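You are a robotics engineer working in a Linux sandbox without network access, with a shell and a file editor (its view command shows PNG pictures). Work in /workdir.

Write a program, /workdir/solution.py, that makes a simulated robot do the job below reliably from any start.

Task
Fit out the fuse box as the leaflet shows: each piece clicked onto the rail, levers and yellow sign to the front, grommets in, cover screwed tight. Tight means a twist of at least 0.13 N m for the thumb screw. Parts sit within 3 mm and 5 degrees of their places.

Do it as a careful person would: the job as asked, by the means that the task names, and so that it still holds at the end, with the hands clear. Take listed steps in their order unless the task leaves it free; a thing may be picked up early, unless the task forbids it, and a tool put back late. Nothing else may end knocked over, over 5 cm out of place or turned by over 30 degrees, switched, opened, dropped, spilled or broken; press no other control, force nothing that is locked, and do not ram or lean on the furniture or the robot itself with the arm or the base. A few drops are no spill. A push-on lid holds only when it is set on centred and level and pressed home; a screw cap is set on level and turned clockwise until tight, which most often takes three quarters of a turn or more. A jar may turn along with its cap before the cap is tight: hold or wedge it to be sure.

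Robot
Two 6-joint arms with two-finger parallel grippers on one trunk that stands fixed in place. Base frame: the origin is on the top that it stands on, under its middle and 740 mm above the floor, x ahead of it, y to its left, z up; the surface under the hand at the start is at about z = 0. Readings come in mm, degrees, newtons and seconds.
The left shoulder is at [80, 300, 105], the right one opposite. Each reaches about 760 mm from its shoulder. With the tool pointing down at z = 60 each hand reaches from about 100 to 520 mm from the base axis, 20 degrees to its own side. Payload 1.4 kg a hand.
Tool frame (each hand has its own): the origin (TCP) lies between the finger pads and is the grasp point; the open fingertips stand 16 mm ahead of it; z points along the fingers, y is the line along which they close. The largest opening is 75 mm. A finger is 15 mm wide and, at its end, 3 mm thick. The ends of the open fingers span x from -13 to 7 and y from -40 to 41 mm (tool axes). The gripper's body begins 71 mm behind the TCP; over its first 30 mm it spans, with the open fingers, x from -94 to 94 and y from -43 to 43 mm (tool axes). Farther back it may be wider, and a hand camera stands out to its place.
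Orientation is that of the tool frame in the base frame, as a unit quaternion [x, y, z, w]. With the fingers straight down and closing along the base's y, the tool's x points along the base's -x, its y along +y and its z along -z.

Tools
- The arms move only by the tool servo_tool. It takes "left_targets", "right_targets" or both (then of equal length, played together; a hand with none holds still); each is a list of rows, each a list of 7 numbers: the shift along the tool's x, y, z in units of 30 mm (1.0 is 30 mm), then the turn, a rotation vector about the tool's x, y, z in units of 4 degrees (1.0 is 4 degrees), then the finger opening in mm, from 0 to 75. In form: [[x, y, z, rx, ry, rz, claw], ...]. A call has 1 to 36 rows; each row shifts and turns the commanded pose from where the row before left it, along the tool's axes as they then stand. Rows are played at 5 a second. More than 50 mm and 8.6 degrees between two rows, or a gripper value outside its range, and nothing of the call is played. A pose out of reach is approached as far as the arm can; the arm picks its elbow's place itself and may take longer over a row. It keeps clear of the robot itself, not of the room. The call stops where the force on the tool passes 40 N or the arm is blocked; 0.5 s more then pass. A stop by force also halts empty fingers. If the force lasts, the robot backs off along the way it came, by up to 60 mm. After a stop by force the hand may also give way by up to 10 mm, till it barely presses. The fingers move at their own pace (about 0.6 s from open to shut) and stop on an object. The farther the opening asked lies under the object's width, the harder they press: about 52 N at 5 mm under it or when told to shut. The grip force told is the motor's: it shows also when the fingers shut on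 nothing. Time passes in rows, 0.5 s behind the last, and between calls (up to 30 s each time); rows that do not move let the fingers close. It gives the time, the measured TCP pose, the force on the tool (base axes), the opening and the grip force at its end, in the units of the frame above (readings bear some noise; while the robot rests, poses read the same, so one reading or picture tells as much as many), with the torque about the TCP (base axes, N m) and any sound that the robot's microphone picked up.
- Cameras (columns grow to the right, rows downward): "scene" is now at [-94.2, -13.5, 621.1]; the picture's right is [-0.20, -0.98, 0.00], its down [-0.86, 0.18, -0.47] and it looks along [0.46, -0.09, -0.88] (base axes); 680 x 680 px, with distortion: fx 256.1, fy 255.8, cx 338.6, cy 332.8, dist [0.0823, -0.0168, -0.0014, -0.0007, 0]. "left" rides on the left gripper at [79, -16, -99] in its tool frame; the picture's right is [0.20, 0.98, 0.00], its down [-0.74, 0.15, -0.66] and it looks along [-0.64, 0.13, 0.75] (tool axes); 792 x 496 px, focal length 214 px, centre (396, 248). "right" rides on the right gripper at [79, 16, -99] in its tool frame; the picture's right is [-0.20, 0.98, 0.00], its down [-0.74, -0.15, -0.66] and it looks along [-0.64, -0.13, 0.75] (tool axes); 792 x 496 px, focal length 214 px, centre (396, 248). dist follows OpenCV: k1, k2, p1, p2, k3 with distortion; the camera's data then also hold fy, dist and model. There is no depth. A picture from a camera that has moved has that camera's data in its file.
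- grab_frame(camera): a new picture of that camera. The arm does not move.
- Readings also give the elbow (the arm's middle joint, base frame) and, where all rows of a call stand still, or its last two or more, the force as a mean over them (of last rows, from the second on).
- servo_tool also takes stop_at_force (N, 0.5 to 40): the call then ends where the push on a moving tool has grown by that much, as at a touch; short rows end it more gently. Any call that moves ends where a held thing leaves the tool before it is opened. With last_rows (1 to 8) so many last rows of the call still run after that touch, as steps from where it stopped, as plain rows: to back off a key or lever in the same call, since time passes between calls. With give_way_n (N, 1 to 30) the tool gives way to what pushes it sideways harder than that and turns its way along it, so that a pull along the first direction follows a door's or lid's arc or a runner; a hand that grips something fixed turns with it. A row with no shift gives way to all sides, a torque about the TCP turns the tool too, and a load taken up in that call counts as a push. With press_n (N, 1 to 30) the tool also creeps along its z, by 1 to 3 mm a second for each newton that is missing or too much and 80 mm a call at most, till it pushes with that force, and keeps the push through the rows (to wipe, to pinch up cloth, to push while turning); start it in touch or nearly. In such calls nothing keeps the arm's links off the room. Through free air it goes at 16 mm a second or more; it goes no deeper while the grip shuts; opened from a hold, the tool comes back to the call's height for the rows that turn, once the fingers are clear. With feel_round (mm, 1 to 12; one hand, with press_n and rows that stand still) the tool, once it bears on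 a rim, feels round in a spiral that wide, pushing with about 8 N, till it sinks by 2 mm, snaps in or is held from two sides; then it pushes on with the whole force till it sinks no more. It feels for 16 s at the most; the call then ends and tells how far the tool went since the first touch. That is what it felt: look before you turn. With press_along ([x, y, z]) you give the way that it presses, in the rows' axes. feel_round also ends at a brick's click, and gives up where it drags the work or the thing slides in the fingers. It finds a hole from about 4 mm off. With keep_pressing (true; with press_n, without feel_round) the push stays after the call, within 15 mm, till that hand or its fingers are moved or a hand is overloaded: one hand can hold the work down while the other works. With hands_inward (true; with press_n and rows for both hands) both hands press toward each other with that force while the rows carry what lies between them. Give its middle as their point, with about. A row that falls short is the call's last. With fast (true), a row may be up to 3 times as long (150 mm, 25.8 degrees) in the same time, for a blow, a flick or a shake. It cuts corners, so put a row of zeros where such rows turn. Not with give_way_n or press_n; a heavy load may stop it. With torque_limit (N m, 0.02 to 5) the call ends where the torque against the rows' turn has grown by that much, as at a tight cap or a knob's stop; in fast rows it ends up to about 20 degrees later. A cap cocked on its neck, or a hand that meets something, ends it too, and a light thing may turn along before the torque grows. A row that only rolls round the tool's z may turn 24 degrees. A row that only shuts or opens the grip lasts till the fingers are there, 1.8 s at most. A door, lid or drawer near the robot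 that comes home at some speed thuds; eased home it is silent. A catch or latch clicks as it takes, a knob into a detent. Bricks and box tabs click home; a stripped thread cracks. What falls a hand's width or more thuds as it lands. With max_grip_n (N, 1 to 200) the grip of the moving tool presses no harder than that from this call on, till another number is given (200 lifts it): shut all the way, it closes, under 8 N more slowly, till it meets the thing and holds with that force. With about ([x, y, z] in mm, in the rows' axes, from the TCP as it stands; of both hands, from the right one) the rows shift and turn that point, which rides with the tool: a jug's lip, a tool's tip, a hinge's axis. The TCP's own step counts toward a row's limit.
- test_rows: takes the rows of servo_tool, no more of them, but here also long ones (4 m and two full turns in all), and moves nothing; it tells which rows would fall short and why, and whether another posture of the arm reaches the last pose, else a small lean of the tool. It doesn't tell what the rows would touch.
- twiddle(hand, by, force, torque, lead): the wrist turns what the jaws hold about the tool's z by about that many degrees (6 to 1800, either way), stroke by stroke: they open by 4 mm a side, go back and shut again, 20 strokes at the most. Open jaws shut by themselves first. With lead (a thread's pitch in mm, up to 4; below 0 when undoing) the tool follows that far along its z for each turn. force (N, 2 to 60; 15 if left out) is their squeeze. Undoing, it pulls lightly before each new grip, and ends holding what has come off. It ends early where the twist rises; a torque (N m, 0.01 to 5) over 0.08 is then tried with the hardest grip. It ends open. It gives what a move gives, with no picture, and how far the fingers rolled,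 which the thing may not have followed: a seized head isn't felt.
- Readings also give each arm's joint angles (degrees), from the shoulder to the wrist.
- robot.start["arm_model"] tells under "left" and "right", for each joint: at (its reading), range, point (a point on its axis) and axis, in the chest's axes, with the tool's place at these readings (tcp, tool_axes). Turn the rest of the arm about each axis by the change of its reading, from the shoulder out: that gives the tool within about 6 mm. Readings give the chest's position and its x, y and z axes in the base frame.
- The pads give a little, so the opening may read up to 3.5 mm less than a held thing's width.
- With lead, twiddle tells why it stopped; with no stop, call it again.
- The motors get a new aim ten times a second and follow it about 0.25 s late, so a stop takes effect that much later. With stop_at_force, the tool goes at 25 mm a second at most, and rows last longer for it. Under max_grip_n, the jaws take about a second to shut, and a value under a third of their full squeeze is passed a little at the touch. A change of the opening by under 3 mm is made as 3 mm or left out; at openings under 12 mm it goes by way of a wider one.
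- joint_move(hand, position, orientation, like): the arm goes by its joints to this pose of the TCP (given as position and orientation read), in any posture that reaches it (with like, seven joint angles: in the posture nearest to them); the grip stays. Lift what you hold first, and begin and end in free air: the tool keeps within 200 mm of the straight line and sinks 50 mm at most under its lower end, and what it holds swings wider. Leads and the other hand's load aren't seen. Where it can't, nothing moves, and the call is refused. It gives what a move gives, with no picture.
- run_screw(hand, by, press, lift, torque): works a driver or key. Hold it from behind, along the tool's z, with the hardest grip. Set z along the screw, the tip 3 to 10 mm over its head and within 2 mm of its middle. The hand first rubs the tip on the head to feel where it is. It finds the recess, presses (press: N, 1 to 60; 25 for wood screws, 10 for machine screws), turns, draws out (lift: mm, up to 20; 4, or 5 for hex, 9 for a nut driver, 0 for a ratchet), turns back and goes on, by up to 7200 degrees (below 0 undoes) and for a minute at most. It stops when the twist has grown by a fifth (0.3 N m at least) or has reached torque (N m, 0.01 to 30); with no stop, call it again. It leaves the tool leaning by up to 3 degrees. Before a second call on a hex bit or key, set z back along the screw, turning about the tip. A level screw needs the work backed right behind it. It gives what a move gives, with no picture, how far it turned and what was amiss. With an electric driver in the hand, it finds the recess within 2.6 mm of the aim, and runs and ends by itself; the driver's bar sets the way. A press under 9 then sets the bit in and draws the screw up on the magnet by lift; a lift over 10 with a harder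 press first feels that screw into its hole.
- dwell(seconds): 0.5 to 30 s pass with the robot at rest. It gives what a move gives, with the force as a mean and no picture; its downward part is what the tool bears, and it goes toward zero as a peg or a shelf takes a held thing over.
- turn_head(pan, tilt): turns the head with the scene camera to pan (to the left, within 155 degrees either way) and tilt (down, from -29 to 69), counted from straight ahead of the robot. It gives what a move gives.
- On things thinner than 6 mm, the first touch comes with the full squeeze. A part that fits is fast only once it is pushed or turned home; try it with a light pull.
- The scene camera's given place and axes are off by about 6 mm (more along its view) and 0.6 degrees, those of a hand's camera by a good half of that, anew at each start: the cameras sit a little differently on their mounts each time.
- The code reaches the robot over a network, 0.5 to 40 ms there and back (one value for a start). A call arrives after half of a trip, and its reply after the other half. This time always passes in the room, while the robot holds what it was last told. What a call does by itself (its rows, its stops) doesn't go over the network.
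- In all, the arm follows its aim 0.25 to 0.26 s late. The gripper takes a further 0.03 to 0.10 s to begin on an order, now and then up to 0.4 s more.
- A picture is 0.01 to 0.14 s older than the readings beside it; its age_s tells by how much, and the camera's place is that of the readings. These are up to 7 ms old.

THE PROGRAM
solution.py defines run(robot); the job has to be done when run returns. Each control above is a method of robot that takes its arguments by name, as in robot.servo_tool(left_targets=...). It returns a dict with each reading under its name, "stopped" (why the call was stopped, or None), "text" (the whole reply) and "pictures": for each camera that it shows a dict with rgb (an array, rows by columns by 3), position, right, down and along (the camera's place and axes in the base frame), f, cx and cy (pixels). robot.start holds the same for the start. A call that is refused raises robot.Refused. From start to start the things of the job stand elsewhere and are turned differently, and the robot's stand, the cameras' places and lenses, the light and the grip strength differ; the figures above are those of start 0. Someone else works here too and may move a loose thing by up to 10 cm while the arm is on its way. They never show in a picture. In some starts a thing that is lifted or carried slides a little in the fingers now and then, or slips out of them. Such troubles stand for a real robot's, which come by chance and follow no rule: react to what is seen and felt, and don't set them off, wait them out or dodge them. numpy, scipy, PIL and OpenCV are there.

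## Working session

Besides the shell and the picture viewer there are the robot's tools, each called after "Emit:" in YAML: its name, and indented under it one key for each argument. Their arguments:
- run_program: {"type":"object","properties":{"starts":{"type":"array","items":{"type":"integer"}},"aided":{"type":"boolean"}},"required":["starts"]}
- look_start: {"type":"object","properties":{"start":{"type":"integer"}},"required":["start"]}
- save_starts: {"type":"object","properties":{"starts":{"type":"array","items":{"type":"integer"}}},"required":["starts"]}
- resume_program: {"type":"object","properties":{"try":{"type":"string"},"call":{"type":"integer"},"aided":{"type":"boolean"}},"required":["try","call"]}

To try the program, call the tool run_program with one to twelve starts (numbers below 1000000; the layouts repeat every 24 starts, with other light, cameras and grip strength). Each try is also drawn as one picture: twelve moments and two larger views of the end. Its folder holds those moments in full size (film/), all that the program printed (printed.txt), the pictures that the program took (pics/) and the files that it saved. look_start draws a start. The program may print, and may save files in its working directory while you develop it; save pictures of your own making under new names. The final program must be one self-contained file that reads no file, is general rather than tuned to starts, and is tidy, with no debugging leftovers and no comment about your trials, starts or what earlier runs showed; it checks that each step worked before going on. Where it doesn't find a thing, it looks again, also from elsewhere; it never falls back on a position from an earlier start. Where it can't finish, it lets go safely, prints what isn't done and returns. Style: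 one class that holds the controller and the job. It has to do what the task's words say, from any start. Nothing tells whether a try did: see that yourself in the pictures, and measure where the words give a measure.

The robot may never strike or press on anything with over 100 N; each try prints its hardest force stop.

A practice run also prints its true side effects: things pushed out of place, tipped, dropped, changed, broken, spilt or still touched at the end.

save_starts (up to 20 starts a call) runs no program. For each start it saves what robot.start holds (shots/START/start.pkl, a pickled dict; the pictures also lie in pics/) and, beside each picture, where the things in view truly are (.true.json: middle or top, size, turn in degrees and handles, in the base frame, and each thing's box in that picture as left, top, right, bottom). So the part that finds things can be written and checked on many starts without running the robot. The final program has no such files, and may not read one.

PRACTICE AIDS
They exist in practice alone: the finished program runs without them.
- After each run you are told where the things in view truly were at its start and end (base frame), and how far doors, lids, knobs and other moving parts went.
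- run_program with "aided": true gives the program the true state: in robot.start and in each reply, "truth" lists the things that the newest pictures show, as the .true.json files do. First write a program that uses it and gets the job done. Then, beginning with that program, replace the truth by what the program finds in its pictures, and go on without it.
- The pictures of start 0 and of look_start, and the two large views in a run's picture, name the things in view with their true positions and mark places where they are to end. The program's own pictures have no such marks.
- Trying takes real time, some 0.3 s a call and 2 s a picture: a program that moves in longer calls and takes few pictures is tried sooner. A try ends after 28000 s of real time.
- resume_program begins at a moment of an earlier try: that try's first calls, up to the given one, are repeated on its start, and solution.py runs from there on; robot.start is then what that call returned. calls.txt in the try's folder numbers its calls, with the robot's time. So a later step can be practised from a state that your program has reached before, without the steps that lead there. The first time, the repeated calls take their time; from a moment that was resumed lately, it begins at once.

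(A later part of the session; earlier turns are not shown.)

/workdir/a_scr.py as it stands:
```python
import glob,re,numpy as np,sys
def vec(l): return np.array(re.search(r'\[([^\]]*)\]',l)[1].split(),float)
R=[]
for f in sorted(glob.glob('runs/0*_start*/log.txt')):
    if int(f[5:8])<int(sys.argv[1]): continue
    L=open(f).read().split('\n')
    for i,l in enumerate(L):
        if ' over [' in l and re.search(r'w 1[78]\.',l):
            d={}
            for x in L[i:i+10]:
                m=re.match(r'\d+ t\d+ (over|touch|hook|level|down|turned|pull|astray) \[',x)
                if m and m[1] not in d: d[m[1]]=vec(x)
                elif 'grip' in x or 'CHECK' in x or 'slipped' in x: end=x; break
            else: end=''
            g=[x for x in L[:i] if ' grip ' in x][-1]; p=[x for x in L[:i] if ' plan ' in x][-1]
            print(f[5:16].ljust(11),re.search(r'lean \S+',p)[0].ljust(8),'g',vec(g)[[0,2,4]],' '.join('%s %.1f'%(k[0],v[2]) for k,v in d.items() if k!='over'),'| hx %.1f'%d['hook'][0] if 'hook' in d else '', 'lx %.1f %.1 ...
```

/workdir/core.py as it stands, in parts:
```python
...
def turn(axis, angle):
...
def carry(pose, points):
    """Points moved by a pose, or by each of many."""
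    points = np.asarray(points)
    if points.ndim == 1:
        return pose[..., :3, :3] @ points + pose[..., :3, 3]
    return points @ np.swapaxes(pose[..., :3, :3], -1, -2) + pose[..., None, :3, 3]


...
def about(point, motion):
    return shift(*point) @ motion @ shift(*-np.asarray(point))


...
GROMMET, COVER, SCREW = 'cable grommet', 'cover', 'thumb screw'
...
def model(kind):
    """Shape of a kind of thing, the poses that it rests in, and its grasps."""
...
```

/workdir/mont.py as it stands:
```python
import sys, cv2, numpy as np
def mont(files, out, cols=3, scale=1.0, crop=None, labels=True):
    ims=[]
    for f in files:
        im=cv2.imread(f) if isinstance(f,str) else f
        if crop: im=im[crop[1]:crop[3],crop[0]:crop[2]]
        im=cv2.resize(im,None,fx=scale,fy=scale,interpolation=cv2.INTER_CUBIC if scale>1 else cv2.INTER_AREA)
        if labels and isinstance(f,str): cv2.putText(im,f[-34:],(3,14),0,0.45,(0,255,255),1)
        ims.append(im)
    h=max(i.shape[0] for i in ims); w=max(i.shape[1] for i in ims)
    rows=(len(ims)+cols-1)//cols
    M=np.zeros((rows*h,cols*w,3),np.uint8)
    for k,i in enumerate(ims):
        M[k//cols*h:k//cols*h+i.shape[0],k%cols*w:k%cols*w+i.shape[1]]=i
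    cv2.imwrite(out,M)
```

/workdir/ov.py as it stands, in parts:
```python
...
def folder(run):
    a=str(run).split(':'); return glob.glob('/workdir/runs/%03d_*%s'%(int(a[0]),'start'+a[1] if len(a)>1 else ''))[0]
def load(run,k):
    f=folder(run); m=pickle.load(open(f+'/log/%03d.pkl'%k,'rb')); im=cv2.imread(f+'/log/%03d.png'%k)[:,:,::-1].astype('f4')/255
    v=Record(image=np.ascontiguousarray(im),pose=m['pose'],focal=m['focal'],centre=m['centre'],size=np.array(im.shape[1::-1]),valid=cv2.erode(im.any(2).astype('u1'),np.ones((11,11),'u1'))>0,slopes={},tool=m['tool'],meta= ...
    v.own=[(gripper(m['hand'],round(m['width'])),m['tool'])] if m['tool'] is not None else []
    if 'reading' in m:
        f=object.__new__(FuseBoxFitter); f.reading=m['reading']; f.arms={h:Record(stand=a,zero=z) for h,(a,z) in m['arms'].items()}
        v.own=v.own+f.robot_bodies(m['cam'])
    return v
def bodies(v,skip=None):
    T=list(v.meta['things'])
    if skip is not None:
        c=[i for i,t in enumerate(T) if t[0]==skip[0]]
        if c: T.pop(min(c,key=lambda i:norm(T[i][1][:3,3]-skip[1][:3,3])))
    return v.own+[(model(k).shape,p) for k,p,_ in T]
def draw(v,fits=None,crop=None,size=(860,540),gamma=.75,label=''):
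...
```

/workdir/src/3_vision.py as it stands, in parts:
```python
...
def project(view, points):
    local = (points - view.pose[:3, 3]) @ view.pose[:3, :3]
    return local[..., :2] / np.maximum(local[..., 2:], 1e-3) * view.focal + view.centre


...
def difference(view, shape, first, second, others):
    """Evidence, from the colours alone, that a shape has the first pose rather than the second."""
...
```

View /workdir/start0/pics/000_scene.png

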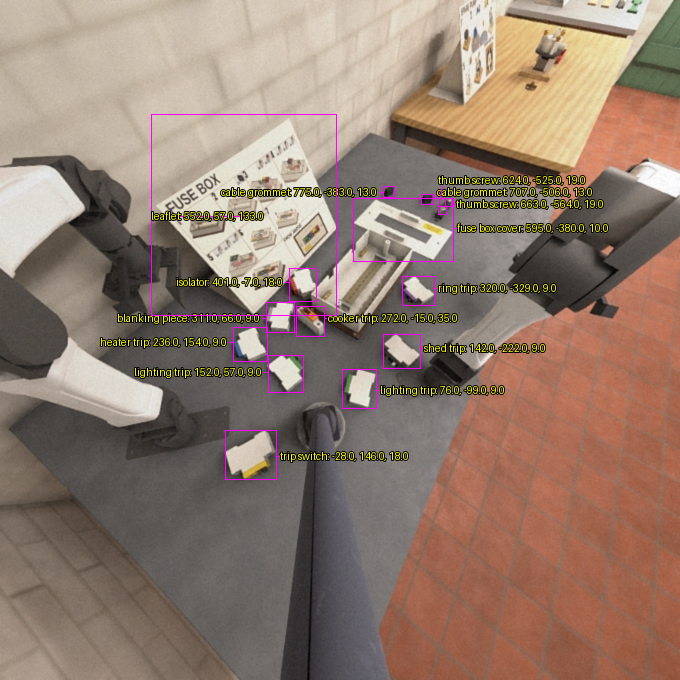

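```bash
cd /workdir; sed -n 95,150p src/2_shapes.py | grep -v '^$'; grep -n "^[A-Z_, ]* = " src/2_shapes.py | head -30; cat a_slips.py | head -30; python a_slips.py 2>&1 | cut -c1-200 | tail -30
```

```text
def half_width(kind):
    return 17.7 if kind in WIDE else 8.7
def piece_parts(kind):
    """The first part is the coloured cap; the lever is towards -y."""
    half = half_width(kind)
    xs = (-half, half)
    parts = [(grid(xs, (-22.5, 22.5), (52, NOSE)), CAPS[kind]), (grid(xs, (-40.5, 40.5), (4, SHOULDER)), WHITE),
             (grid(xs, (-22.5, 22.5), (SHOULDER - 1, 52)), WHITE)]
    for s in BOTH:
        foot = ((40.5, 0), (40.5, 5), (17.9, 5), (17.9, 1.5), (19.4, 0))
        parts.append((np.array([(x, s * y, z) for x in xs for y, z in foot]), WHITE))
    if kind != 'blanking piece':
        parts += [(grid((4.2 - half, half - 4.2), (-15.7, -9.2), (NOSE, 69.7)),
                   WHITE if kind == 'black shed trip' else BLACK),
                  (decal((2.8 - half, half - 2.8), (-17, 2), NOSE), BLACK)]
        parts += [(disc(x, 32 * s, 4.2, (SHOULDER, SHOULDER + .05), 10), DARK)
                  for s in BOTH for x in ((-9, 9) if kind in WIDE else (0,))]
    return parts
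def box_parts():
    height = (12, RIM)
    parts = [(grid((-165, 165), (-85, 85), (0, 12.4)), (.36, .22, .15)),
             (grid((-149, 149), (-74, 74), (12, 15.2)), (.68, .68, .66)),
             (grid((-150, 150), (-75, -72), height), WHITE), (grid((-150, 150), (72, 75), (12, 46.2)), WHITE),
             (grid((-47.2, 47.2), (72, 75), (44, RIM)), WHITE),
             (grid((-109, 109), (-17.5, 17.5), (RAIL_TOP - 2, RAIL_TOP)), (.52, .49, .34))]
    for s in BOTH:
        parts += [(grid((150 * s, 147 * s), (-75, 75), height), WHITE),
                  (grid((72.8 * s, 150 * s), (72, 75), (44, RIM)), WHITE),
                  (disc(POST_X * s, 0, 7.2, height), WHITE), (disc(POST_X * s, 0, 2.5, (RIM, RIM + .05), 10), BLACK),
                  (grid((100 * s, 106.5 * s), (-20, 20), (RAIL_TOP - 1, 35.2)), (.5, .5, .52))]
    return parts + [(decal((18 * k - 6, 18 * k + 6), (-2.5, 2.5), RAIL_TOP), (.36, .35, .31)) for k in range(-5, 6)]
def cover_parts():
    parts = [(decal((-125, -55), (-66, -38), PLATE), (.9, .8, .2))]
    for s in BOTH:
        for xs, ys in (((-150, 150), (23.5 * s, 75 * s)), ((100 * s, 150 * s), (-24, 24))):
            parts += [(grid(xs, ys, (0, PLATE - .1)), (.6, .6, .6)), (grid(xs, ys, (PLATE - .1, PLATE)), WHITE)]
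        parts += [(grid((-34, 34), (46 * s, 58 * s), (PLATE, 20)), WHITE),
                  (disc(POST_X * s, 0, 3.2, (PLATE, PLATE + .05), 10), DARK)]
    return parts
def grommet_parts():
    """Two flanges with rounded corners and edges, and the groove between them."""
    def rim(radius, ys):
        return np.vstack([disc(x, z, radius, ys, 8) for x, z in grid((-13.8, 13.8), (3, 23.8))])[:, (X, Z, Y)]
    rubber = (.18, .18, .18)
    return ([(np.vstack([rim(3, (2.6 * s, 5.85 * s)), rim(2.3, (1.9 * s, 6.55 * s))]), rubber) for s in BOTH]
            + [(grid((-12.5, 12.5), (-3, 3), (3, 26.2)), (.06, .06, .06)), (decal((-12.4, 12.4), (-2, 2), 26.2), rubber)])
3:WHITE, BENCH, DARK, BLACK = (.85, .85, .82), (.38, .38, .39), (.2, .2, .2), (.12, .12, .12)
4:METAL = (.7, .68, .64)
5:CAPS = {'red isolator': (.69, .29, .25), 'yellow trip switch': (.85, .74, .25),
9:WIDE = ('red isolator', 'yellow trip switch')
10:GROMMET, COVER, SCREW = 'cable grommet', 'cover', 'thumb screw'
11:BOX, LEAFLET, HOLDER, UNKNOWN = 'box', 'leaflet', 'screw holder', 'unknown'
12:RIM, RAIL_TOP, POST_X, NOTCH_X, WALL_Y = 70.2, 23.5, 132.0, 60.0, 73.5
13:PLATE, SHOULDER, NOSE, FOOT, NOTCH_Z = 4.0, 44.0, 62.0, 19.6, 43.0
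14:SHANK, NECK, HEAD = 11.5, 19.0, 31.0
15:BOTH = (-1, 1)
16:STANDS = shift((-27, 27), 0, 3)     # of the screws in their holder
181:TIP = np.array([0, 0, 15.0])
182:FINGER = np.array([(7, 16), (-7, 16), (-29, -12), (-61, -50), (7, -50)], float)     # tool x, z
217:FAR = 500
218:MIRROR = (np.eye(4), turn(Z, 180))
import glob,re
for f in sorted(glob.glob('runs/0*_start*/log.txt')):
    L=open(f).read().split('\n'); lifts=0
    for i,l in enumerate(L):
        if ' plan ' in l: last=l
        if 'slipped out' in l:
            t=[x for x in L[:i] if ' see ' in x][-1]; rec=[x for x in L[i:] if 'RECOVER' in x][0]; tr=[x for x in L[i:i+3] if 'truth' in x]
            prev=[x for x in L[:i] if re.match(r'\d+ t\d+',x)][-1]
            t0=int(t.split()[1][1:]); t1=int(rec.split()[1][1:])
            print(f[5:16],l[18:30],'t',t0,'+%d'%(t1-t0),re.search(r'lean \S+ w \S+',last)[0],prev.split()[2:4],rec[rec.index('tool'):],tr and tr[0][9:60])
034_start2/ yellow trip  t 413 +8 lean 0 w 45 ['#48', 'see'] tool [156.4 621.8  85.4]   truth [([140.0, 601.0, 35.0], 179.0, 0)]
034_start2/ orange cooke t 483 +10 lean -105 w 45 ['#53', 'see'] tool [ 66.4 694.7  43. ]   truth [([66.0, 680.0, 9.0], 104.0, 90)]
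034_start2/ orange cooke t 508 +8 lean -90 w 45 ['#56', 'see'] tool [ 70.5 704.4  39.5]   truth [([65.0, 683.0, 9.0], 102.0, 90)]
035_start12 thumb screw  t 1474 +22 lean -52 w 18.6 ['over', '[-1.6'] tool [235.8 427.7 100.3]    truth [([194.0, -117.0, 10.0], 78.0, 91), ([-134
035_start15 purple ring  t 544 +8 lean -105 w 45 ['#55', 'see'] tool [426.3 378.9 102.4]   truth [([417.0, 361.0, 9.0], 81.0, 90)]
035_start15 blue heater  t 634 +8 lean -56 w 45 ['#63', 'see'] tool [ 98.1 802.6  39.6]   truth [([97.0, 818.0, 9.0], -71.0, 90)]
035_start15 green lighti t 844 +10 lean -56 w 45 ['#84', 'see'] tool [ 31.6 631.   79.8]   truth [([57.0, 634.0, 9.0], -170.0, 90), ([252.0,
035_start15 green lighti t 870 +9 lean -56 w 45 ['#87', 'see'] tool [ 30.1 626.   74.8]   truth [([61.0, 629.0, 9.0], -170.0, 90), ([252.0,
035_start2/ yellow trip  t 308 +10 lean 12 w 45 ['#34', 'see'] tool [182.7 578.6 135.3]   truth [([65.0, 612.0, 18.0], 173.0, 90)]
035_start2/ black shed t t 700 +10 lean 12 w 45 ['#72', 'see'] tool [273.9 530.4 164.1]   truth [([310.0, 567.0, 9.0], 83.0, 90)]
035_start20 black shed t t 1214 +11 lean -105 w 45 ['#121', 'see'] tool [415.7 474.9 100.4]    truth [([444.0, 438.0, 9.0], 17.0, 90)]
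035_start20 blanking pie t 1581 +11 lean -56 w 45 ['#157', 'see'] tool [178.9 721.9 106.9] 2   truth [([226.0, 744.0, 9.0], -17.0, 90)]
035_start4/ cover slippe t 1005 +10 lean 15 w 12 ['#94', 'see'] tool [231.6 123.1  39.9]    truth [([239.0, 61.0, 10.0], 7.0, 0)]
038_start10 yellow trip  t 366 +13 lean -54 w 44.0 ['#38', 'see'] tool [341.1 584.   72.3]   truth [([331.0, 611.0, 18.0], 175.0, 90)]
038_start20 red isolator t 281 +9 lean -56 w 45 ['#32', 'see'] tool [ 74.  546.5 102.8]   truth [([144.0, 527.0, 18.0], 150.0, 90)]
038_start20 blue heater  t 765 +9 lean 12 w 45 ['#74', 'see'] tool [218.5 675.1  82. ]   truth [([232.0, 660.0, 35.0], -133.0, 0)]
038_start8/ black shed t t 794 +8 lean 12 w 45 ['#76', 'see'] tool [105.6 532.1  91.1]   truth [([102.0, 512.0, 35.0], -171.0, 0)]
038_start8/ thumb screw  t 1085 +22 lean 0 w 18.6 ['touch', '[-0.6'] tool [302.  477.2  92.7]    truth [([-290.0, 649.0, -159.0], -33.0, 143), ([
041_start14 green lighti t 942 +10 lean -105 w 45 ['#73', 'see'] tool [450.4 511.8  45.6]   truth [([424.0, 378.0, 9.0], 35.0, 90), ([434.0, 
041_start18 red isolator t 270 +10 lean -54 w 44.0 ['#27', 'see'] tool [261.5 796.  103.2]   truth [([334.0, 828.0, 18.0], 121.0, 90)]
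041_start18 green lighti t 1053 +8 lean 12 w 45 ['#91', 'see'] tool [219.6 644.5  86.2]    truth [([285.0, 404.0, 55.0], -90.0, 0), ([219.0
041_start21 red isolator t 444 +12 lean -130 w 45 ['#41', 'see'] tool [125.9 717.4 108.4]   truth [([182.0, 760.0, 18.0], 123.0, 90)]
041_start21 red isolator t 507 +11 lean -50 w 45 ['#47', 'see'] tool [229.7 656.2 106.9]   truth [([294.0, 682.0, 28.0], 40.0, 71)]
041_start8/ thumb screw  t 1136 +24 lean 0 w 18.6 ['touch', '[-0.7'] tool [281.7 495.4  97.5]    truth [([335.0, 476.0, 84.0], 145.0, 91), ([220.
```

```bash
cd /workdir; cat exp_screw.py | head -50; for r in 035_start12 038_start8 041_start8; do grep -B7 -A1 "screw slipped" runs/$r/log.txt | cut -c1-190; echo; done
```

```text
import sys; sys.path.insert(0,'/workdir')
from harness import *
def experiment(robot,state,variants,N,sigma=.6):
    out=sys.stdout; sys.stdout=open('log.txt','w',buffering=1)
    s=Dev(robot); s.restore(state); s.k=0; rng=np.random.default_rng(5); res={v:[] for v in variants}; i=0
    s.record=lambda v,c:(setattr(v,'k',0),setattr(v,'meta',dict(fits=[]))); s.dump=lambda v:None
    def truth():
        s.look(); T=[t for t in s.robot.truth if t['name']=='thumb screw' and t['centre'][2]>60]; return (T[0]['centre'][2],T[0]['tilt']) if T else (0,0)
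    for screw in range(2):
      try:
        place=shift(POST_X*BOTH[screw],0,RIM-7); thing=s.choose(SCREW,place); seat=s.fetch(thing,place); cover=[t for t in s.things if t.kind==COVER][0]
        while i<N:
            v=variants[i%len(variants)]; i+=1; lean,rows=v
            if i%6==1 or not s.arm.exact or apart(s.tool()@s.grip,s.box.pose@seat)[0]>50: s.travel(s.box.pose@seat@shift(z=24)@inv(s.grip),.7)
            view=s.look(); s.measure_grip(view)
            found=track(view,cover.shape,cover.pose,s.around(view,cover),(2,2,1,.3,.3,.5),cover.pose)
            home=(found.pose if found.support>.4 else cover.pose)@shift(z=-RIM)@seat@shift(*rng.normal(0,sigma,2))
            way=turn(Z,rng.choice([0,180,90,270])); tilt,short=way@turn(Y,lean)@inv(way),shift(*carry(way,(-1.5*(lean>0),0,0)))
            if not s.reaches(home@shift(z=15)@tilt): continue
            res[v].append('X')
            s.hold_at(home@short@shift(z=15)@tilt,.7)
            s.press(home@short@shift(z=9)@tilt,(0,0,-1),rows); z=[s.offset(home)[Z]]
            if lean: s.press(home@shift(z=9)@tilt,carry(way,(2.5,0,-1.5)),rows); z.append(s.offset(home)[Z])
            s.press(home@shift(z=7),carry(way,(1.5*(lean>0),0,-2.5)),rows); z.append(s.offset(home)[Z])
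            t=truth(); res[v][-1]='P' if t[0]<=84 else 'h' if t[0]<=87 else '.'
            s.say(v,np.array(z),t,s.offset(home)[:2])
            s.press(home@turn(Z,8)@shift(z=7)); s.press(home@turn(Z,8)@shift(z=24))
            if s.offset(home)[Z]<15: s.press(home@turn(Z,25)@shift(z=24)); s.say('stuck',s.offset(home)[Z])
        break
      except RuntimeError as e:
        s.say('ERR',e,v,truth()); res[v].append('!'); s.set_fingers(40)
        if s.held: break
        s.things=s.others(thing)
    sys.stdout=out
    for v in variants: print(v,''.join(res[v]))
945 t1466 plan thumb screw left cost inf lean 0 w 18.6 final 0.9s
945 t1466 plan thumb screw left cost 11.6 lean -52 w 18.6 final 0.1s
945 t1466 plan thumb screw left cost 11.6 lean -52 w 18.6 final 0.1s
948 t1474 #144 see thumb screw True 0.63 moved [-0.1 -0.4  1.2 -3.7  0.  -0. ] facing 0.0 TRUE [196.0, 683.0, 10.0] y-68 t91 err [ 4.5 -1.2 -0.6]
956 t1490 #145 grip 0.67 n15 [ 3.2  0.2 -2.6 -0.   0.   0. ] w 17.4
959 t1494 over [-1.6  0.2 15.  -0.4 10.4  0.3] lag [0.5 1.  1.9] F [-0.1, -1.3, -1.2] w 17.4
   [960] STOP stopped in row 4 (left hand): the held thing left the tool; the commanded pose is now the measured one
Trying again: the thumb screw slipped out.
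960 t1496 RECOVER thumb screw held False w 0.0 tool [235.8 427.7 100.3]

676 t1081 plan thumb screw left cost 5.2 lean 0 w 18.6 final 0.1s
678 t1085 #98 see thumb screw True 0.59 moved [ 5.7  2.7 -0.1 -0.   0.  -0.1] facing 0.0 TRUE [220.0, -63.0, 19.0] y-90 t0 err [-0.8  3.6 -0.6]
678 t1085 #98 see thumb screw True 0.76 moved [ 0.4 -0.7 -0.   0.4 -0.3  0.3] facing 0.0 TRUE [220.0, -117.0, 19.0] y-90 t0 err [ 4.5  7.1 -0.4]
687 t1100 #99 grip 0.69 n60 [ 5.3  0.5 -4.3  0.   1.7  0. ] w 17.8
690 t1104 over [-1.3  0.4 14.5 -0.2  9.7 -0. ] lag [-1.7  0.3  0.5] F [0.3, -0.6, 0.2] w 17.8
691 t1106 touch [-0.6 -0.7 10.4 -0.   9.8 -0. ] lag [-0.5  0.3 -3. ] F [-0.4, 1.0, 1.7] w 17.8
   [692] STOP stopped in row 4 (left hand): the held thing left the tool; the commanded pose is now the measured one
Trying again: the thumb screw slipped out.
692 t1107 RECOVER thumb screw held False w 0.0 tool [302.  477.2  92.7]

719 t1136 #95 see thumb screw True 0.59 moved [-0.1  1.1 -0.4  0.  -0.1  0. ] facing 0.0 TRUE [220.0, -63.0, 19.0] y-90 t0 err [ 3.7  6.5 -0.9]
719 t1136 #95 see screw holder True 0.90 moved [ 0.  0.  0. -0.  0. -0.] facing 0.0 
719 t1136 #95 see thumb screw True 0.76 moved [ 0.2 -0.1  0.5  0.2 -0.4 -0. ] facing 0.0 TRUE [220.0, -117.0, 19.0] y-90 t0 err [ 4.   6.5 -0.6]
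729 t1152 #96 grip 0.83 n65 [ 0.3  0.2 -1.4 -0.  -1.   0. ] w 18.1
732 t1157 over [-1.3  0.5 14.5  0.3  9.5  0. ] lag [ 1.4 -0.4  0.8] F [-1.3, -1.4, -1.5] w 18.1
733 t1158 touch [-0.7  1.1  7.8  0.4  9.4 -0.1] lag [-0.   0.1 -0.7] F [-0.7, -1.0, -0.2] w 18.1
   [734] STOP stopped in row 3 (left hand): the held thing left the tool; the commanded pose is now the measured one
Trying again: the thumb screw slipped out.
734 t1160 RECOVER thumb screw held False w 0.0 tool [281.7 495.4  97.5]
```

```bash
cd /workdir; ls -d runs/04[2-9]* runs/050*; for f in runs/04[2-9]*/log.txt; do echo $f $(grep -c "" $f) $(grep -c "left the tool" $f); done; grep "(10, " runs/050*/log.txt | cut -d' ' -f3- | cut -c1-70 | sort | head -32; grep -h -A3 "grip 0" runs/04[2-9]*/log.txt | cut -c1-150 | head -20
```

```text
runs/042_start8
runs/043_start8
runs/044_start8
runs/045_start8
runs/046_start8
runs/047_start8
runs/048_start8
runs/049_start8
runs/050_start8
runs/04[2-9]*/log.txt
(10, 4) [10.3  6.5  6.2] (86.0, 1) [4.2 4. ]
(10, 4) [6.1 6.  4.3] (86.0, 2) [-1.1  0.9]
(10, 4) [6.4 5.5 5.9] (86.0, 2) [4.5 0.7]
(10, 4) [7.1 6.9 6.7] (86.0, 1) [-0.7  3.1]
(10, 4) [8.1 8.  5.3] (86.0, 2) [-0.9  1.7]
(10, 4) [8.4 7.2 4.8] (86.0, 2) [ 2.  -2.9]
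(10, 4) [8.5 6.4 4.7] (83.0, 0) [2. 2.]
(10, 4) [8.5 8.2 4.3] (86.0, 3) [3.9 5.2]
(10, 4) [8.6 5.8 4.7] (86.0, 3) [4.8 0.1]
(10, 4) [8.6 6.2 5.1] (86.0, 1) [4.5 0.4]
(10, 4) [8.6 6.6 5.2] (86.0, 1) [7.  1.8]
(10, 4) [8.6 8.7 8. ] (89.0, 2) [0.5 1.5]
(10, 4) [8.7 5.2 5. ] (86.0, 3) [6.6 0.8]
(10, 4) [8.7 7.3 5.4] (86.0, 3) [3.1 4. ]
(10, 4) [8.8 6.9 5.6] (86.0, 3) [ 2.8 -1.6]
(10, 4) [8.8 7.4 5.1] (86.0, 1) [ 0.6 -3.7]
(10, 4) [8.9 6.5 5.1] (86.0, 2) [ 5.8 -0.5]
(10, 4) [8.9 9.1 8.6] (90.0, 2) [  1.4 -11.2]
(10, 4) [9.  6.4 5.2] (86.0, 1) [0.6 4.5]
(10, 4) [9.  9.6 9. ] (90.0, 1) [-6.7  1. ]
(10, 4) [9.1 7.4 5.7] (86.0, 1) [-0.8  1. ]
(10, 4) [9.2 6.7 5.1] (86.0, 2) [ 4.1 -1.4]
(10, 4) [9.3 9.  9.2] (90.0, 3) [ -0.2 -11.8]
(10, 4) [9.3 9.2 4.8] (86.0, 3) [3.3 3.7]
(10, 4) [9.4 8.  5.6] (86.0, 1) [-0.8  1.1]
(10, 4) [9.5 9.3 9.1] (90.0, 0) [-7.7 -0.3]
(10, 4) [9.6 8.9 5.4] (86.0, 2) [2.9 4.3]
(10, 4) [9.7 6.9 5.9] (86.0, 1) [3.2 1.7]
(10, 4) [9.8 9.6 5.5] (86.0, 2) [2.4 5. ]
(10, 4) [9.9 9.7 9.7] (90.0, 1) [-0.6 -6.2]grep: runs/04[2-9]*/log.txt: No such file or directory
grep: runs/04[2-9]*/log.txt: No such file or directory
grep: runs/04[2-9]*/log.txt: No such file or directory
```

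```bash
cd /workdir; grep -A1 "(10, " runs/050*/log.txt | grep -v '^--' | cut -d' ' -f3- | cut -c1-90 | paste - - | head -16; cat runs/049_start8/printed.txt | cut -c1-200 | head; python a_scr.py 41 | cut -c1-220 | head -30
```

```text
(10, 4) [7.1 6.9 6.7] (86.0, 1) [-0.7  3.1]	#0 grip 0.76 n57 [-1.3  0.   1.2 -0.   1.2 -0. ] w 18.0
(10, 4) [9.2 6.7 5.1] (86.0, 2) [ 4.1 -1.4]	#0 grip 0.82 n62 [-0.2  0.   0.2  0.   0.3 -0. ] w 18.0
(10, 4) [9.3 9.2 4.8] (86.0, 3) [3.3 3.7]	#0 grip 0.82 n59 [ 0.5  0.1 -0.7 -0.   0.2  0. ] w 18.0
(10, 4) [8.8 6.9 5.6] (86.0, 3) [ 2.8 -1.6]	#0 grip 0.77 n56 [-0.4 -0.   0.4 -0.  -0.  -0. ] w 18.0
(10, 4) [8.7 5.2 5. ] (86.0, 3) [6.6 0.8]	#0 grip 0.71 n52 [-0.3  0.   0.4 -0.1  1.5 -0. ] w 18.0
(10, 4) [6.1 6.  4.3] (86.0, 2) [-1.1  0.9]	#0 grip 0.81 n59 [ 0.3 -0.  -0.4 -0.  -0.1  0. ] w 18.0
(10, 4) [8.9 9.1 8.6] (90.0, 2) [  1.4 -11.2]	#0 grip 0.73 n53 [ 0.3  0.  -0.4 -0.   0.7 -0. ] w 18.0
(10, 4) [9.  9.6 9. ] (90.0, 1) [-6.7  1. ]	#0 grip 0.85 n63 [ 0.1  0.   0.1 -0.  -0.7  0. ] w 18.0
(10, 4) [8.4 7.2 4.8] (86.0, 2) [ 2.  -2.9]	#0 grip 0.80 n59 [-0.3  0.   0.4  0.   0.  -0. ] w 18.0
(10, 4) [8.6 8.7 8. ] (89.0, 2) [0.5 1.5]	#0 grip 0.79 n62 [-0.2 -0.   0.1 -0.  -0.  -0. ] w 17.8
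(10, 4) [8.5 8.2 4.3] (86.0, 3) [3.9 5.2]	#0 grip 0.75 n55 [ 0.1 -0.1 -0.3 -0.  -0.4  0. ] w 17.8
(10, 4) [9.5 9.3 9.1] (90.0, 0) [-7.7 -0.3]	#0 grip 0.72 n59 [-0.  -0.   0.1  0.  -0.4 -0. ] w 17.8
(10, 4) [8.7 7.3 5.4] (86.0, 3) [3.1 4. ]	#0 grip 0.74 n58 [-0.   0.  -0.   0.   0.2 -0. ] w 17.8
(10, 4) [8.6 5.8 4.7] (86.0, 3) [4.8 0.1]	#0 grip 0.69 n51 [-0.1  0.1  0.2  0.  -0.1  0. ] w 17.8
(10, 4) [9.  6.4 5.2] (86.0, 1) [0.6 4.5]	#0 grip 0.86 n65 [ 0.2 -0.1 -0.5 -0.   0.7  0. ] w 17.8
(10, 4) [8.6 6.2 5.1] (86.0, 1) [4.5 0.4]	#0 grip 0.81 n58 [ 0.   0.1 -0.3 -0.   1.5  0. ] w 17.8
716 t1158 V2 [-0.5  1.2  7.7  0.   9.3 -0. ] lag [-0.  -0.1 -0.7] F [-0.1, 0.1, 0.7] w 18.1
717 t1160 hook4 [ 0.1  2.2  6.8  0.4  9.7 -0.1] lag [-6.2  9.3 -3.9] F [-0.4, -4.4, -1.0] w 18.1
[([282.0, 486.0, 86.0], 7)]
719 t1162 level [ 0.2  2.3  6.   0.4  0.1 -0. ] lag [-5.   5.6 -4.3] F [0.3, 0.5, 3.6] w 18.1
[([283.0, 484.0, 86.0], 4)]
041_start1/ lean 0   g [-3.2 -2.1  0.6] t 10.5 h 6.6 l 6.9 d 4.7 t 4.6 p 4.5 | hx 4.5 lx 3.4 1.9 OK
041_start1/ lean 0   g [-1.6  1.3 -0.3] t 8.7 h 7.6 l 3.8 d 1.8 t 2.0 p 2.0 | hx 6.8 lx 5.5 -0.8 OK
041_start11 lean 0   g [-2.5 -0.3  1.5] t 7.6 h 6.3 l 3.6 d 1.5 t 1.5 p 1.6 | hx 4.9 lx 4.3 0.4 OK
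041_start11 lean 0   g [-0.8  0.8 -0.9] t 8.8 h 7.1 l 5.5 d 3.8 t 3.7 p 3.9 | hx 1.6 lx 2.0 0.3 OK
041_start13 lean 0   g [ 1.4 -3.  -0.4] t 12.3 h 12.7 l 12.5 | hx -0.6 lx -1.8 0.6 -
041_start13 lean 0   g [ 0.2 -0.3 -0.2] t 11.8 h 8.1 l 8.2 d 6.2 t 5.8 p 6.2 | hx -4.9 lx -3.6 1.2 OK
041_start13 lean -52 g [ 2.9 -1.1 -0.1] t 9.5 h 8.1 l 5.9 d 4.3 t 4.0 p 3.6 | hx 0.3 lx -0.2 0.5 OK
041_start14 lean 0   g [-3.7  2.6  1.4] t 8.4 h 5.1 l 4.9 d 3.1 t 2.4 p 2.3 | hx 6.2 lx 5.0 1.8 OK
041_start14 lean 0   g [-0.9 -0.6 -1.2] t 9.2 h 6.4 l 5.5 d 4.0 t 3.8 p 3.8 | hx 2.5 lx 2.5 -0.3 OK
041_start16 lean 0   g [-0.   0.8  1.2] t 8.9 h 7.9 l 4.9 d 3.1 t 2.6 p 2.8 | hx 4.2 lx 3.5 -1.0 OK
041_start16 lean 0   g [ 0.6  0.2 -0.1] t 9.0 h 7.8 l 7.2 d 5.2 t 5.2 p 5.1 | hx 1.2 lx 0.7 -0.5 OK
041_start17 lean 0   g [-1.2 -1.2 -0.4] t 10.5 h 7.1 l 6.4 d 4.4 t 4.3 p 3.9 | hx 2.9 lx 2.9 0.1 OK
041_start17 lean -30 g [ 0.2 -4.4  1.4] t 6.8 h 6.6 l 6.3 d 6.9 t 6.4 p 6.5 | hx -6.0 lx -2.2 -0.7 OK
041_start18 lean 0   g [-0.5 -0.2  0.6] t 7.9 h 8.0 l 6.6 d 5.6 t 5.4 p 5.9 | hx 0.4 lx -1.0 -1.4 OK
041_start18 lean -45 g [-0.1 -0.2 -0.4] t 8.3 h 7.8 l 4.0 d 3.4 t 2.6 p -0.2 | hx -0.1 lx -1.9 2.1 OK
041_start22 lean 0   g [-2.1  3.   2.4] t 7.9 h 7.6 l 6.8 d 6.0 t 5.8 p 6.0 | hx 0.6 lx 0.9 1.2 OK
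041_start22 lean 0   g [-0.8  4.8 -1. ] t 8.2 h 7.8 l 6.2 d 4.3 t 4.1 p 4.1 | hx 0.4 lx 0.7 -0.1 OK
041_start8/ lean 0   g [ 0.3 -1.4 -1. ] t 7.8   SLIP
041_start8/ lean 0   g [ 0.3 -4.4  0.1] t 9.2 h 6.8 l 6.7 d 5.1 t 4.5 p 4.9 | hx 2.5 lx 1.7 -0.5 OK
```

```bash
cd /workdir; for r in 2 3 4 5 6 7 8; do echo "== 04$r"; cut -c1-170 runs/04${r}_start8/printed.txt | head -7; done
```

```text
== 042
tool [285.7 492.7 100.7] ypr[-44.7 -10.6 179.6] screw in tool [ 0.5  0.2 -2.  -0.  -1.2  0. ] [-2.1  0.2  4.9]
717 t1158 #1 grip 0.79 n58 [ 0.  -0.  -0.1 -0.  -0.4  0. ] w 18.1
717 t1158 start [ 0.7 -1.5  7.5  0.   9.6 -0. ] lag [-0.  -0.1 -0.7] F [-0.1, 0.1, 0.7] w 18.1
step [ 0.5 -0.1  0.1 -0.4  3.9 -0.1] [-13.8   0.7   1.9]
   [718] STOP stopped in row 2 (left hand): the held thing left the tool; the commanded pose is now the measured one
the thumb screw slipped out
== 043
tool [285.7 492.7 100.7] ypr[-44.7 -10.6 179.6] screw in tool [ 0.5  0.2 -2.  -0.  -1.2  0. ] [-2.1  0.2  4.9]
717 t1158 #1 grip 0.74 n61 [ 0.3 -0.  -0.4 -0.  -0.4 -0. ] w 18.1
717 t1158 start [ 0.6 -1.4  7.9  0.1  9.5 -0. ] lag [-0.  -0.1 -0.7] F [-0.1, 0.1, 0.7] w 18.1
step [ 0.6 -0.1  0.2 -0.5  3.8 -0.2] [-14.    0.7   2.2]
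718 t1162 still [ 0.3 -1.4  7.8  0.2  9.6 -0. ] lag [-0.2  0.1 -0.6] F [-0.2, 0.8, -0.2] w 18.1
21.6
719 t1164 still [ 0.3 -1.4  7.7  0.2  9.6 -0. ] lag [-0.2  0.1 -0.5] F [-0.4, -0.2, -1.3] w 18.0
== 044
716 t1158 V0 [-43.5 -22.1  54.8 -10.6  23.   -1.4] lag [182.8 -21.7 192.7] F [-0.1, 0.1, 0.7] w 18.1
Traceback (most recent call last):
  File "solution.py", line 15, in run
== 045
716 t1158 V1 [-43.5 -22.1  54.8 -10.6  23.   -1.4] lag [182.8 -21.7 192.7] F [-0.1, 0.1, 0.7] w 18.1
Traceback (most recent call last):
  File "solution.py", line 16, in run
== 046
716 t1158 V2 [-43.5 -22.1  54.8 -10.6  23.   -1.4] lag [182.8 -21.7 192.7] F [-0.1, 0.1, 0.7] w 18.1
Traceback (most recent call last):
  File "solution.py", line 17, in run
== 047
716 t1158 V0 [-0.5  1.2  7.7  0.   9.3 -0. ] lag [-0.  -0.1 -0.7] F [-0.1, 0.1, 0.7] w 18.1
717 t1163 hook16 [ 1.7  1.3  7.6  0.2  9.4 -0.1] lag [-5.7  7.8 -4.8] F [1.1, -1.8, 0.7] w 18.0
[([283.0, 485.0, 85.0], 10)]
719 t1166 level [ 3.3  3.7  4.6  1.2 -0.7 -0.2] lag [-2.8  4.6 -3.1] F [0.9, 2.0, 3.2] w 18.1
[([281.0, 485.0, 86.0], 9)]
== 048
716 t1158 V1 [-0.5  1.2  7.7  0.   9.3 -0. ] lag [-0.  -0.1 -0.7] F [-0.1, 0.1, 0.7] w 18.1
717 t1160 level4 [-4.1  6.2  7.3  1.4  1.2 -0.4] lag [-1.   5.3 -4.5] F [0.6, 2.7, 3.1] w 18.0
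[([283.0, 480.0, 86.0], 1)]
```

```bash
cd /workdir; cat > /tmp/g.py <<'E'
import json,glob,pickle,collections,sys
sys.path.insert(0,'/workdir')
c=collections.Counter()
for n in range(24):
    seen={}
    for cam in ('scene','left','right'):
        for t in json.load(open('shots/%d/pics/000_%s.true.json'%(n,cam)))['things']: seen[tuple(t['centre'])]=t
    for t in seen.values():
        if t['name'] in('cable grommet','thumb screw','fuse box cover'): c[t['name'],t['tilt'],t['centre'][2]]+=1
print(c)
import numpy as np
R=collections.defaultdict(list)
for f in sorted(glob.glob('runs/0[34]*/log/*.pkl')):
    m=pickle.load(open(f,'rb'))
    for k,p in m['fits']:
        if k=='cable grommet' and abs(p[2,2])<.7 and p[2,3]<30 and m['held'] is None: R[f.split('/')[1]].append(int(f[-7:-4]))
print(dict(R))
E
python /tmp/g.py; cat ov.py | head -40
```

```text
Counter({('cable grommet', 0, 13.0): 48, ('thumb screw', 0, 19.0): 41, ('fuse box cover', 0, 10.0): 24, ('thumb screw', 91, 10.0): 7})
{'035_start10': [25, 33, 57, 60, 94, 95, 99, 100, 130, 131, 132, 133, 139, 140], '035_start12': [150], '035_start13': [19], '035_start15': [78], '035_start4': [21], '035_start5': [24, 28, 74], '035_start6': [19, 88], '038_start1': [24], '038_start2': [20, 69], '038_start8': [108, 108, 117, 156, 242, 242], '038_start9': [18, 19], '039_start13': [20], '039_start8': [27, 35], '041_start16': [24], '041_start21': [89, 106], '041_start22': [38, 39, 41, 42]}
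"""overlay viewer: ov.py RUN[:start] k,k,k [crop|auto] """
import sys,pickle,glob
from core import *
from mont import mont
def folder(run):
    a=str(run).split(':'); return glob.glob('/workdir/runs/%03d_*%s'%(int(a[0]),'start'+a[1] if len(a)>1 else ''))[0]
def load(run,k):
    f=folder(run); m=pickle.load(open(f+'/log/%03d.pkl'%k,'rb')); im=cv2.imread(f+'/log/%03d.png'%k)[:,:,::-1].astype('f4')/255
    v=Record(image=np.ascontiguousarray(im),pose=m['pose'],focal=m['focal'],centre=m['centre'],size=np.array(im.shape[1::-1]),valid=cv2.erode(im.any(2).astype('u1'),np.ones((11,11),'u1'))>0,slopes={},tool=m['tool'],meta=m,k=k)
    v.own=[(gripper(m['hand'],round(m['width'])),m['tool'])] if m['tool'] is not None else []
    if 'reading' in m:
        f=object.__new__(FuseBoxFitter); f.reading=m['reading']; f.arms={h:Record(stand=a,zero=z) for h,(a,z) in m['arms'].items()}
        v.own=v.own+f.robot_bodies(m['cam'])
    return v
def bodies(v,skip=None):
    T=list(v.meta['things'])
    if skip is not None:
        c=[i for i,t in enumerate(T) if t[0]==skip[0]]
        if c: T.pop(min(c,key=lambda i:norm(T[i][1][:3,3]-skip[1][:3,3])))
    return v.own+[(model(k).shape,p) for k,p,_ in T]
def draw(v,fits=None,crop=None,size=(860,540),gamma=.75,label=''):
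    fits=v.meta['fits'] if fits is None else fits; P=[]
    for k,p in fits:
        e=outline(v,model(k).shape,p,bodies(v,(k,p)))
        if len(e.points):
            o,w=probe(v,e,2); P.append((e.pixels,(w>.3)&(abs(o)<.8),k))
    if crop=='auto' and P:
        u=min(P,key=lambda p:model(p[2]).shape.radius)[0]; c=(u.min(0)+u.max(0))/2; h=np.maximum((u.max(0)-u.min(0))/2+25,(64,40)); crop=(*np.maximum(c-h,0).astype(int),*np.minimum(c+h,v.size).astype(int))
    elif crop in(None,'auto'): crop=(0,0,*v.size)
    x0,y0,x1,y1=crop; s=min(size[0]/(x1-x0),size[1]/(y1-y0))
    z=(np.clip(cv2.resize(v.image[y0:y1,x0:x1,::-1],None,fx=s,fy=s,interpolation=cv2.INTER_CUBIC),0,1)**gamma*255).astype('u1')
    for u,g,_ in P:
        for p,ok in zip(u,g): cv2.circle(z,tuple((((p-(x0,y0)+.5)*s-.5)*16).astype(int).tolist()),14,(0,255,0) if ok else (0,0,255),-1,cv2.LINE_AA,4)
    cv2.putText(z,'%d %s'%(v.k,label),(3,16),0,.6,(0,255,255),2); return z
if __name__=='__main__':
    ks=[int(k) for k in sys.argv[2].split(',')]; crop=sys.argv[3] if len(sys.argv)>3 else None
    if crop and ',' in crop: crop=tuple(map(int,crop.split(',')))
    cols=2 if len(ks)<5 else 3
    mont([draw(load(sys.argv[1],k),crop=crop,size=(800,500) if cols==2 else (560,350),fits=[] if len(sys.argv)>4 else None) for k in ks],'v/a.png',min(cols,len(ks)))
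```

```bash
cd /workdir; grep -n "#24 \|#25 " runs/041_start16/log.txt | cut -c1-200 | head -8; echo; grep -n "#3[6-9] \|#4[0-3] \|Trying\|plan cable\|DRAG" runs/041_start22/log.txt | cut -c1-210 | head -32; echo; grep -n "#89 \|#106 " runs/041_start21/log.txt | cut -c1-200 | head
```

```text
45:73 t234 #24 see yellow trip switch True 0.86 moved [ 0.1 -2.9  1.2 -0.1 -0.5 -0.1] facing 14.5 TRUE [264.0, 568.0, 18.0] y-94 t90 err [-1.2  7.7 -0.7]
46:73 t234 #24 see green lighting trip True 0.85 moved [ 0.2 -3.1  1.5 -0.  -0.3 -0.1] facing 4.2 TRUE [413.0, 628.0, 9.0] y-97 t90 err [-0.9  7.  -0.6]
47:73 t234 #24 id [400.5 455.4] 292 -> black shed trip | red  0.54/195/0.36/1.0 blac 0.79/205/0.52/1.0 cabl 0.52/55/0.18/0.5 cabl 0.60/52/0.14/0.4 thum 0.55/99/0.32/0.4
48:73 t234 #24 id [457.3 626.1] 26 -> None | gree 0.78/220/-0.06/0.0
49:73 t234 #24 id [313.8 558.4] 13 -> cable grommet | cabl 0.70/72/0.45/0.7 cabl 0.54/88/0.38/0.2
77:77 t260 #25 see cable grommet True 0.88 moved [ 1.8 -0.9 -0.  -0.   0.  -0.6] facing 0.0 TRUE [415.0, -105.0, 13.0] y7 t0 err [-3.8  7.1  0.4]
78:77 t260 #25 see cable grommet True 0.89 moved [ 0.7  0.4 -0.7  0.2  0.1 -1.2] facing 0.0 TRUE [360.0, -122.0, 13.0] y-107 t0 err [-2.5  8.2 -0.7]

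73:102 t316 plan cable grommet left cost 3.9 lean 35 w 13.5 final 0.7s
74:102 t316 plan cable grommet left cost inf lean -45 w 13.5 [122.1 -90.6   0. ] ypr[-83.7   0.    0. ] 5.8s
75:102 t316 plan cable grommet left cost 3.9 lean 35 w 13.5 final 0.1s
89:129 t363 plan cable grommet left cost inf lean -45 w 13.5 [-19.1 132.8   0. ] ypr[-167.8    0.     0. ] 4.3s
90:129 t363 DRAG cable grommet [271.9 -52.9] [30.3 17.5] lean 0 ytilt -0.00
94:142 t385 #36 see cable grommet False 0.21 moved [ 0. -0.  0.  0.  0.  0.] facing 0.0 TRUE [291.0, -59.0, 7.0] y-82 t90 err [10.5 20.9  6.4]
95:Trying again: the cable grommet is not where it was drawn to.
98:147 t392 #38 id [285.1 -53.7] 276 -> cable grommet | cabl 0.75/125/0.66/1.0 cabl 0.88/162/0.88/1.0 cabl 0.55/91/0.61/0.9
99:147 t392 plan cable grommet left cost 38.1 lean 0 w 26.8 [  2.8 494.5   6.6] ypr[ 70.3   0.  -90. ] 4.5s
100:151 t404 #39 see cable grommet True 0.84 moved [-2.6  1.5  2.4  0.1 -0.5  0. ] facing 0.0 TRUE [291.0, -59.0, 7.0] y-82 t90 err [ 0.7  8.2 -1.9]
101:151 t404 #39 see screw holder False 0.41 moved [ 0.  0.  0. -0. -0. -0.] facing 0.0 
102:151 t404 #39 id [223.6 -52.3] 360 -> None | scre 0.40/74/0.19/1.0
103:151 t404 #39 id [ 220.5 -110.3] 53 -> None | scre 0.41/75/0.19/1.0 scre 0.42/110/0.61/1.0
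104:163 t437 #40 grip 0.89 n75 [-0.4  0.2  0.2 -0.   1.8  0. ] w 25.8
105:163 t437 #40 see orange cooker trip True 0.91 moved [-0.3 -1.1  0.1 -0.1  0.4 -0.2] facing 6.9 TRUE [76.0, 467.0, 9.0] y180 t90 err [ 2.1  5.5 -0.2]
106:169 t445 #41 see cable grommet True 0.89 moved [ 1.3  0.7  0.2 -0.2  0.1 -0.2] facing 0.0 TRUE [-13.0, 496.0, 7.0] y71 t90 err [ 2.5  5.6 -0.5]
107:169 t445 plan cable grommet left cost 20.9 lean -50 w 34 [126.9 592.9   0. ] ypr[-55.4   0.    0. ] 1.9s
108:173 t453 #42 see cable grommet True 0.69 moved [ 4.3  1.  -2.7 -0.1 -0.3  0. ] facing 0.0 TRUE [-13.0, 496.0, 7.0] y71 t90 err [ 6.5  8.6 -1.4]
109:173 t453 #42 see orange cooker trip True 0.90 moved [ 1.  -0.8 -2.4 -0.  -0.   0.2] facing 11.5 TRUE [76.0, 467.0, 9.0] y180 t90 err [4.4 4.7 0.9]
110:173 t453 #42 see green lighting trip True 0.92 moved [ 0.8  0.6 -2.8 -0.2 -0.2  0.3] facing 4.5 TRUE [11.0, 602.0, 9.0] y135 t90 err [5.4 5.1 0.1]
111:184 t470 #43 grip 0.93 n75 [-0.9  0.2  2.4  0.  -0.9 -0. ] w 33.3
113:191 t479 plan cable grommet left cost 3.0 lean 0 w 13.5 final 0.1s
293:680 t1216 DRAG blanking piece [334.9 879. ] [ -65.  -112.6] lean 44 ytilt 0.00
390:Trying again: the screw does not get tight.

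373:391 t1281 #89 see blue heater trip True 0.81 moved [-0.4 -0.6 -0.6  0.1 -0.  -0.5] facing 15.3 TRUE [278.0, 588.0, 9.0] y37 t90 err [-0.9 -5.6 -0.6]
374:391 t1281 #89 see green lighting trip True 0.81 moved [-0.1  1.  -1.3  0.1  0.1 -0.1] facing 59.1 TRUE [368.0, 695.0, 9.0] y-121 t90 err [-0.8 -5.9 -0.3]
375:391 t1281 #89 id [281.6 705.3] 205 -> None | red  0.45/85/0.78/0.8 cabl 0.43/37/0.45/0.3
376:391 t1281 #89 id [307.7 641. ] 145 -> None | 
377:391 t1281 #89 id [248.7 668. ] 116 -> None | 
378:391 t1281 #89 id [316.  672.9] 24 -> cable grommet | red  0.45/83/0.78/0.9 cabl 0.48/39/0.30/0.1 cabl 0.68/67/0.57/0.4
379:391 t1281 #89 id [312.2 675.7] 14 -> None | cabl 0.40/18/0.46/0.7
480:451 t1651 #106 see green lighting trip True 0.76 moved [-0.8 -1.2  1.9 -0.2  0.2 -0.3] facing 79.9 TRUE [368.0, 695.0, 9.0] y-121 t90 err [ 0.8 -6.  -0.6]
481:451 t1651 #106 id [281.1 654.5] 187 -> None | 
482:451 t1651 #106 id [277.9 719.8] 146 -> None | cabl 0.46/68/0.47/0.4
```

```bash
cd /workdir; cat > /tmp/g.py <<'E'
import sys; sys.path.insert(0,'/workdir')
from ov import *
np.set_printoptions(precision=1,suppress=True)
sh=model(GROMMET).shape; ims=[]
for k in (38,39,41,42,43,44):
    v=load('41:22',k)
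    for kind,p in v.meta['fits']:
        if kind==GROMMET:
            o=bodies(v,(kind,p)); q=p@about(sh.middle,turn(Y,180))
            print(k,p[:3,3],p[:3,2],'%.1f'%difference(v,sh,p,q,o),[(t['centre'],t['yaw'],t['tilt']) for t in v.meta['truth'] if t['name']=='cable grommet'])
            c=project(v,carry(p,sh.middle)).astype(int); ims.append(draw(v,[],(max(c[0]-45,0),max(c[1]-35,0),c[0]+45,c[1]+35),(450,350),.5)); break
mont(ims,'v/a.png',3)
import glob
m=pickle.load(open(sorted(glob.glob(folder('41:22')+'/log/*.pkl'))[50],'rb')); print([(t['centre'],t['yaw'],t['tilt']) for t in m['truth'] if t['name']=='cable grommet'])
E
python /tmp/g.py; grep -n "relaxed" runs/041_start22/log.txt | head -2 | cut -c1-100
```

```text
38 [276.4 -55.5   5.5] [ 1.   0.1 -0. ] 0.1 [([291.0, -59.0, 7.0], -82.0, 90), ([358.0, 410.0, 56.0], -90.0, 0)]
39 [278.4 -52.6   5.1] [1.  0.1 0. ] 0.0 [([291.0, -59.0, 7.0], -82.0, 90), ([358.0, 410.0, 56.0], -90.0, 0)]
41 [  2.2 497.    6.5] [-0.9  0.3 -0. ] 0.0 [([-13.0, 496.0, 7.0], 71.0, 90), ([358.0, 410.0, 56.0], -90.0, 0)]
42 [  6.1 500.1   5.6] [-0.9  0.3 -0. ] 0.0 [([-13.0, 496.0, 7.0], 71.0, 90), ([358.0, 410.0, 56.0], -90.0, 0)]
43 [128.  594.5  37.6] [-0. -0.  1.] 0.0 [([120.0, 587.0, 51.0], -55.0, 0), ([358.0, 410.0, 56.0], -90.0, 0)]
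44 [124.2 595.2   0.2] [-0.  0.  1.] 0.0 [([119.0, 588.0, 13.0], -55.0, 0), ([358.0, 410.0, 56.0], -90.0, 0)]
[([358.0, 290.0, 56.0], -90.0, 0), ([358.0, 410.0, 56.0], -90.0, 0)]
87:127 t360 relaxed [ 2.5  0.1  0.1 -0.1 -1.  -0.2] lag [-0.2  1.5 -0.5] F [3.5, -0.5, 2.7] w 13.0
127:216 t513 relaxed [-0.9  0.5 -0.8  0.2 -0.1 -0.2] lag [0.5 0.9 0.8] F [0.2, 0.0, -0.5] w 13.0
```

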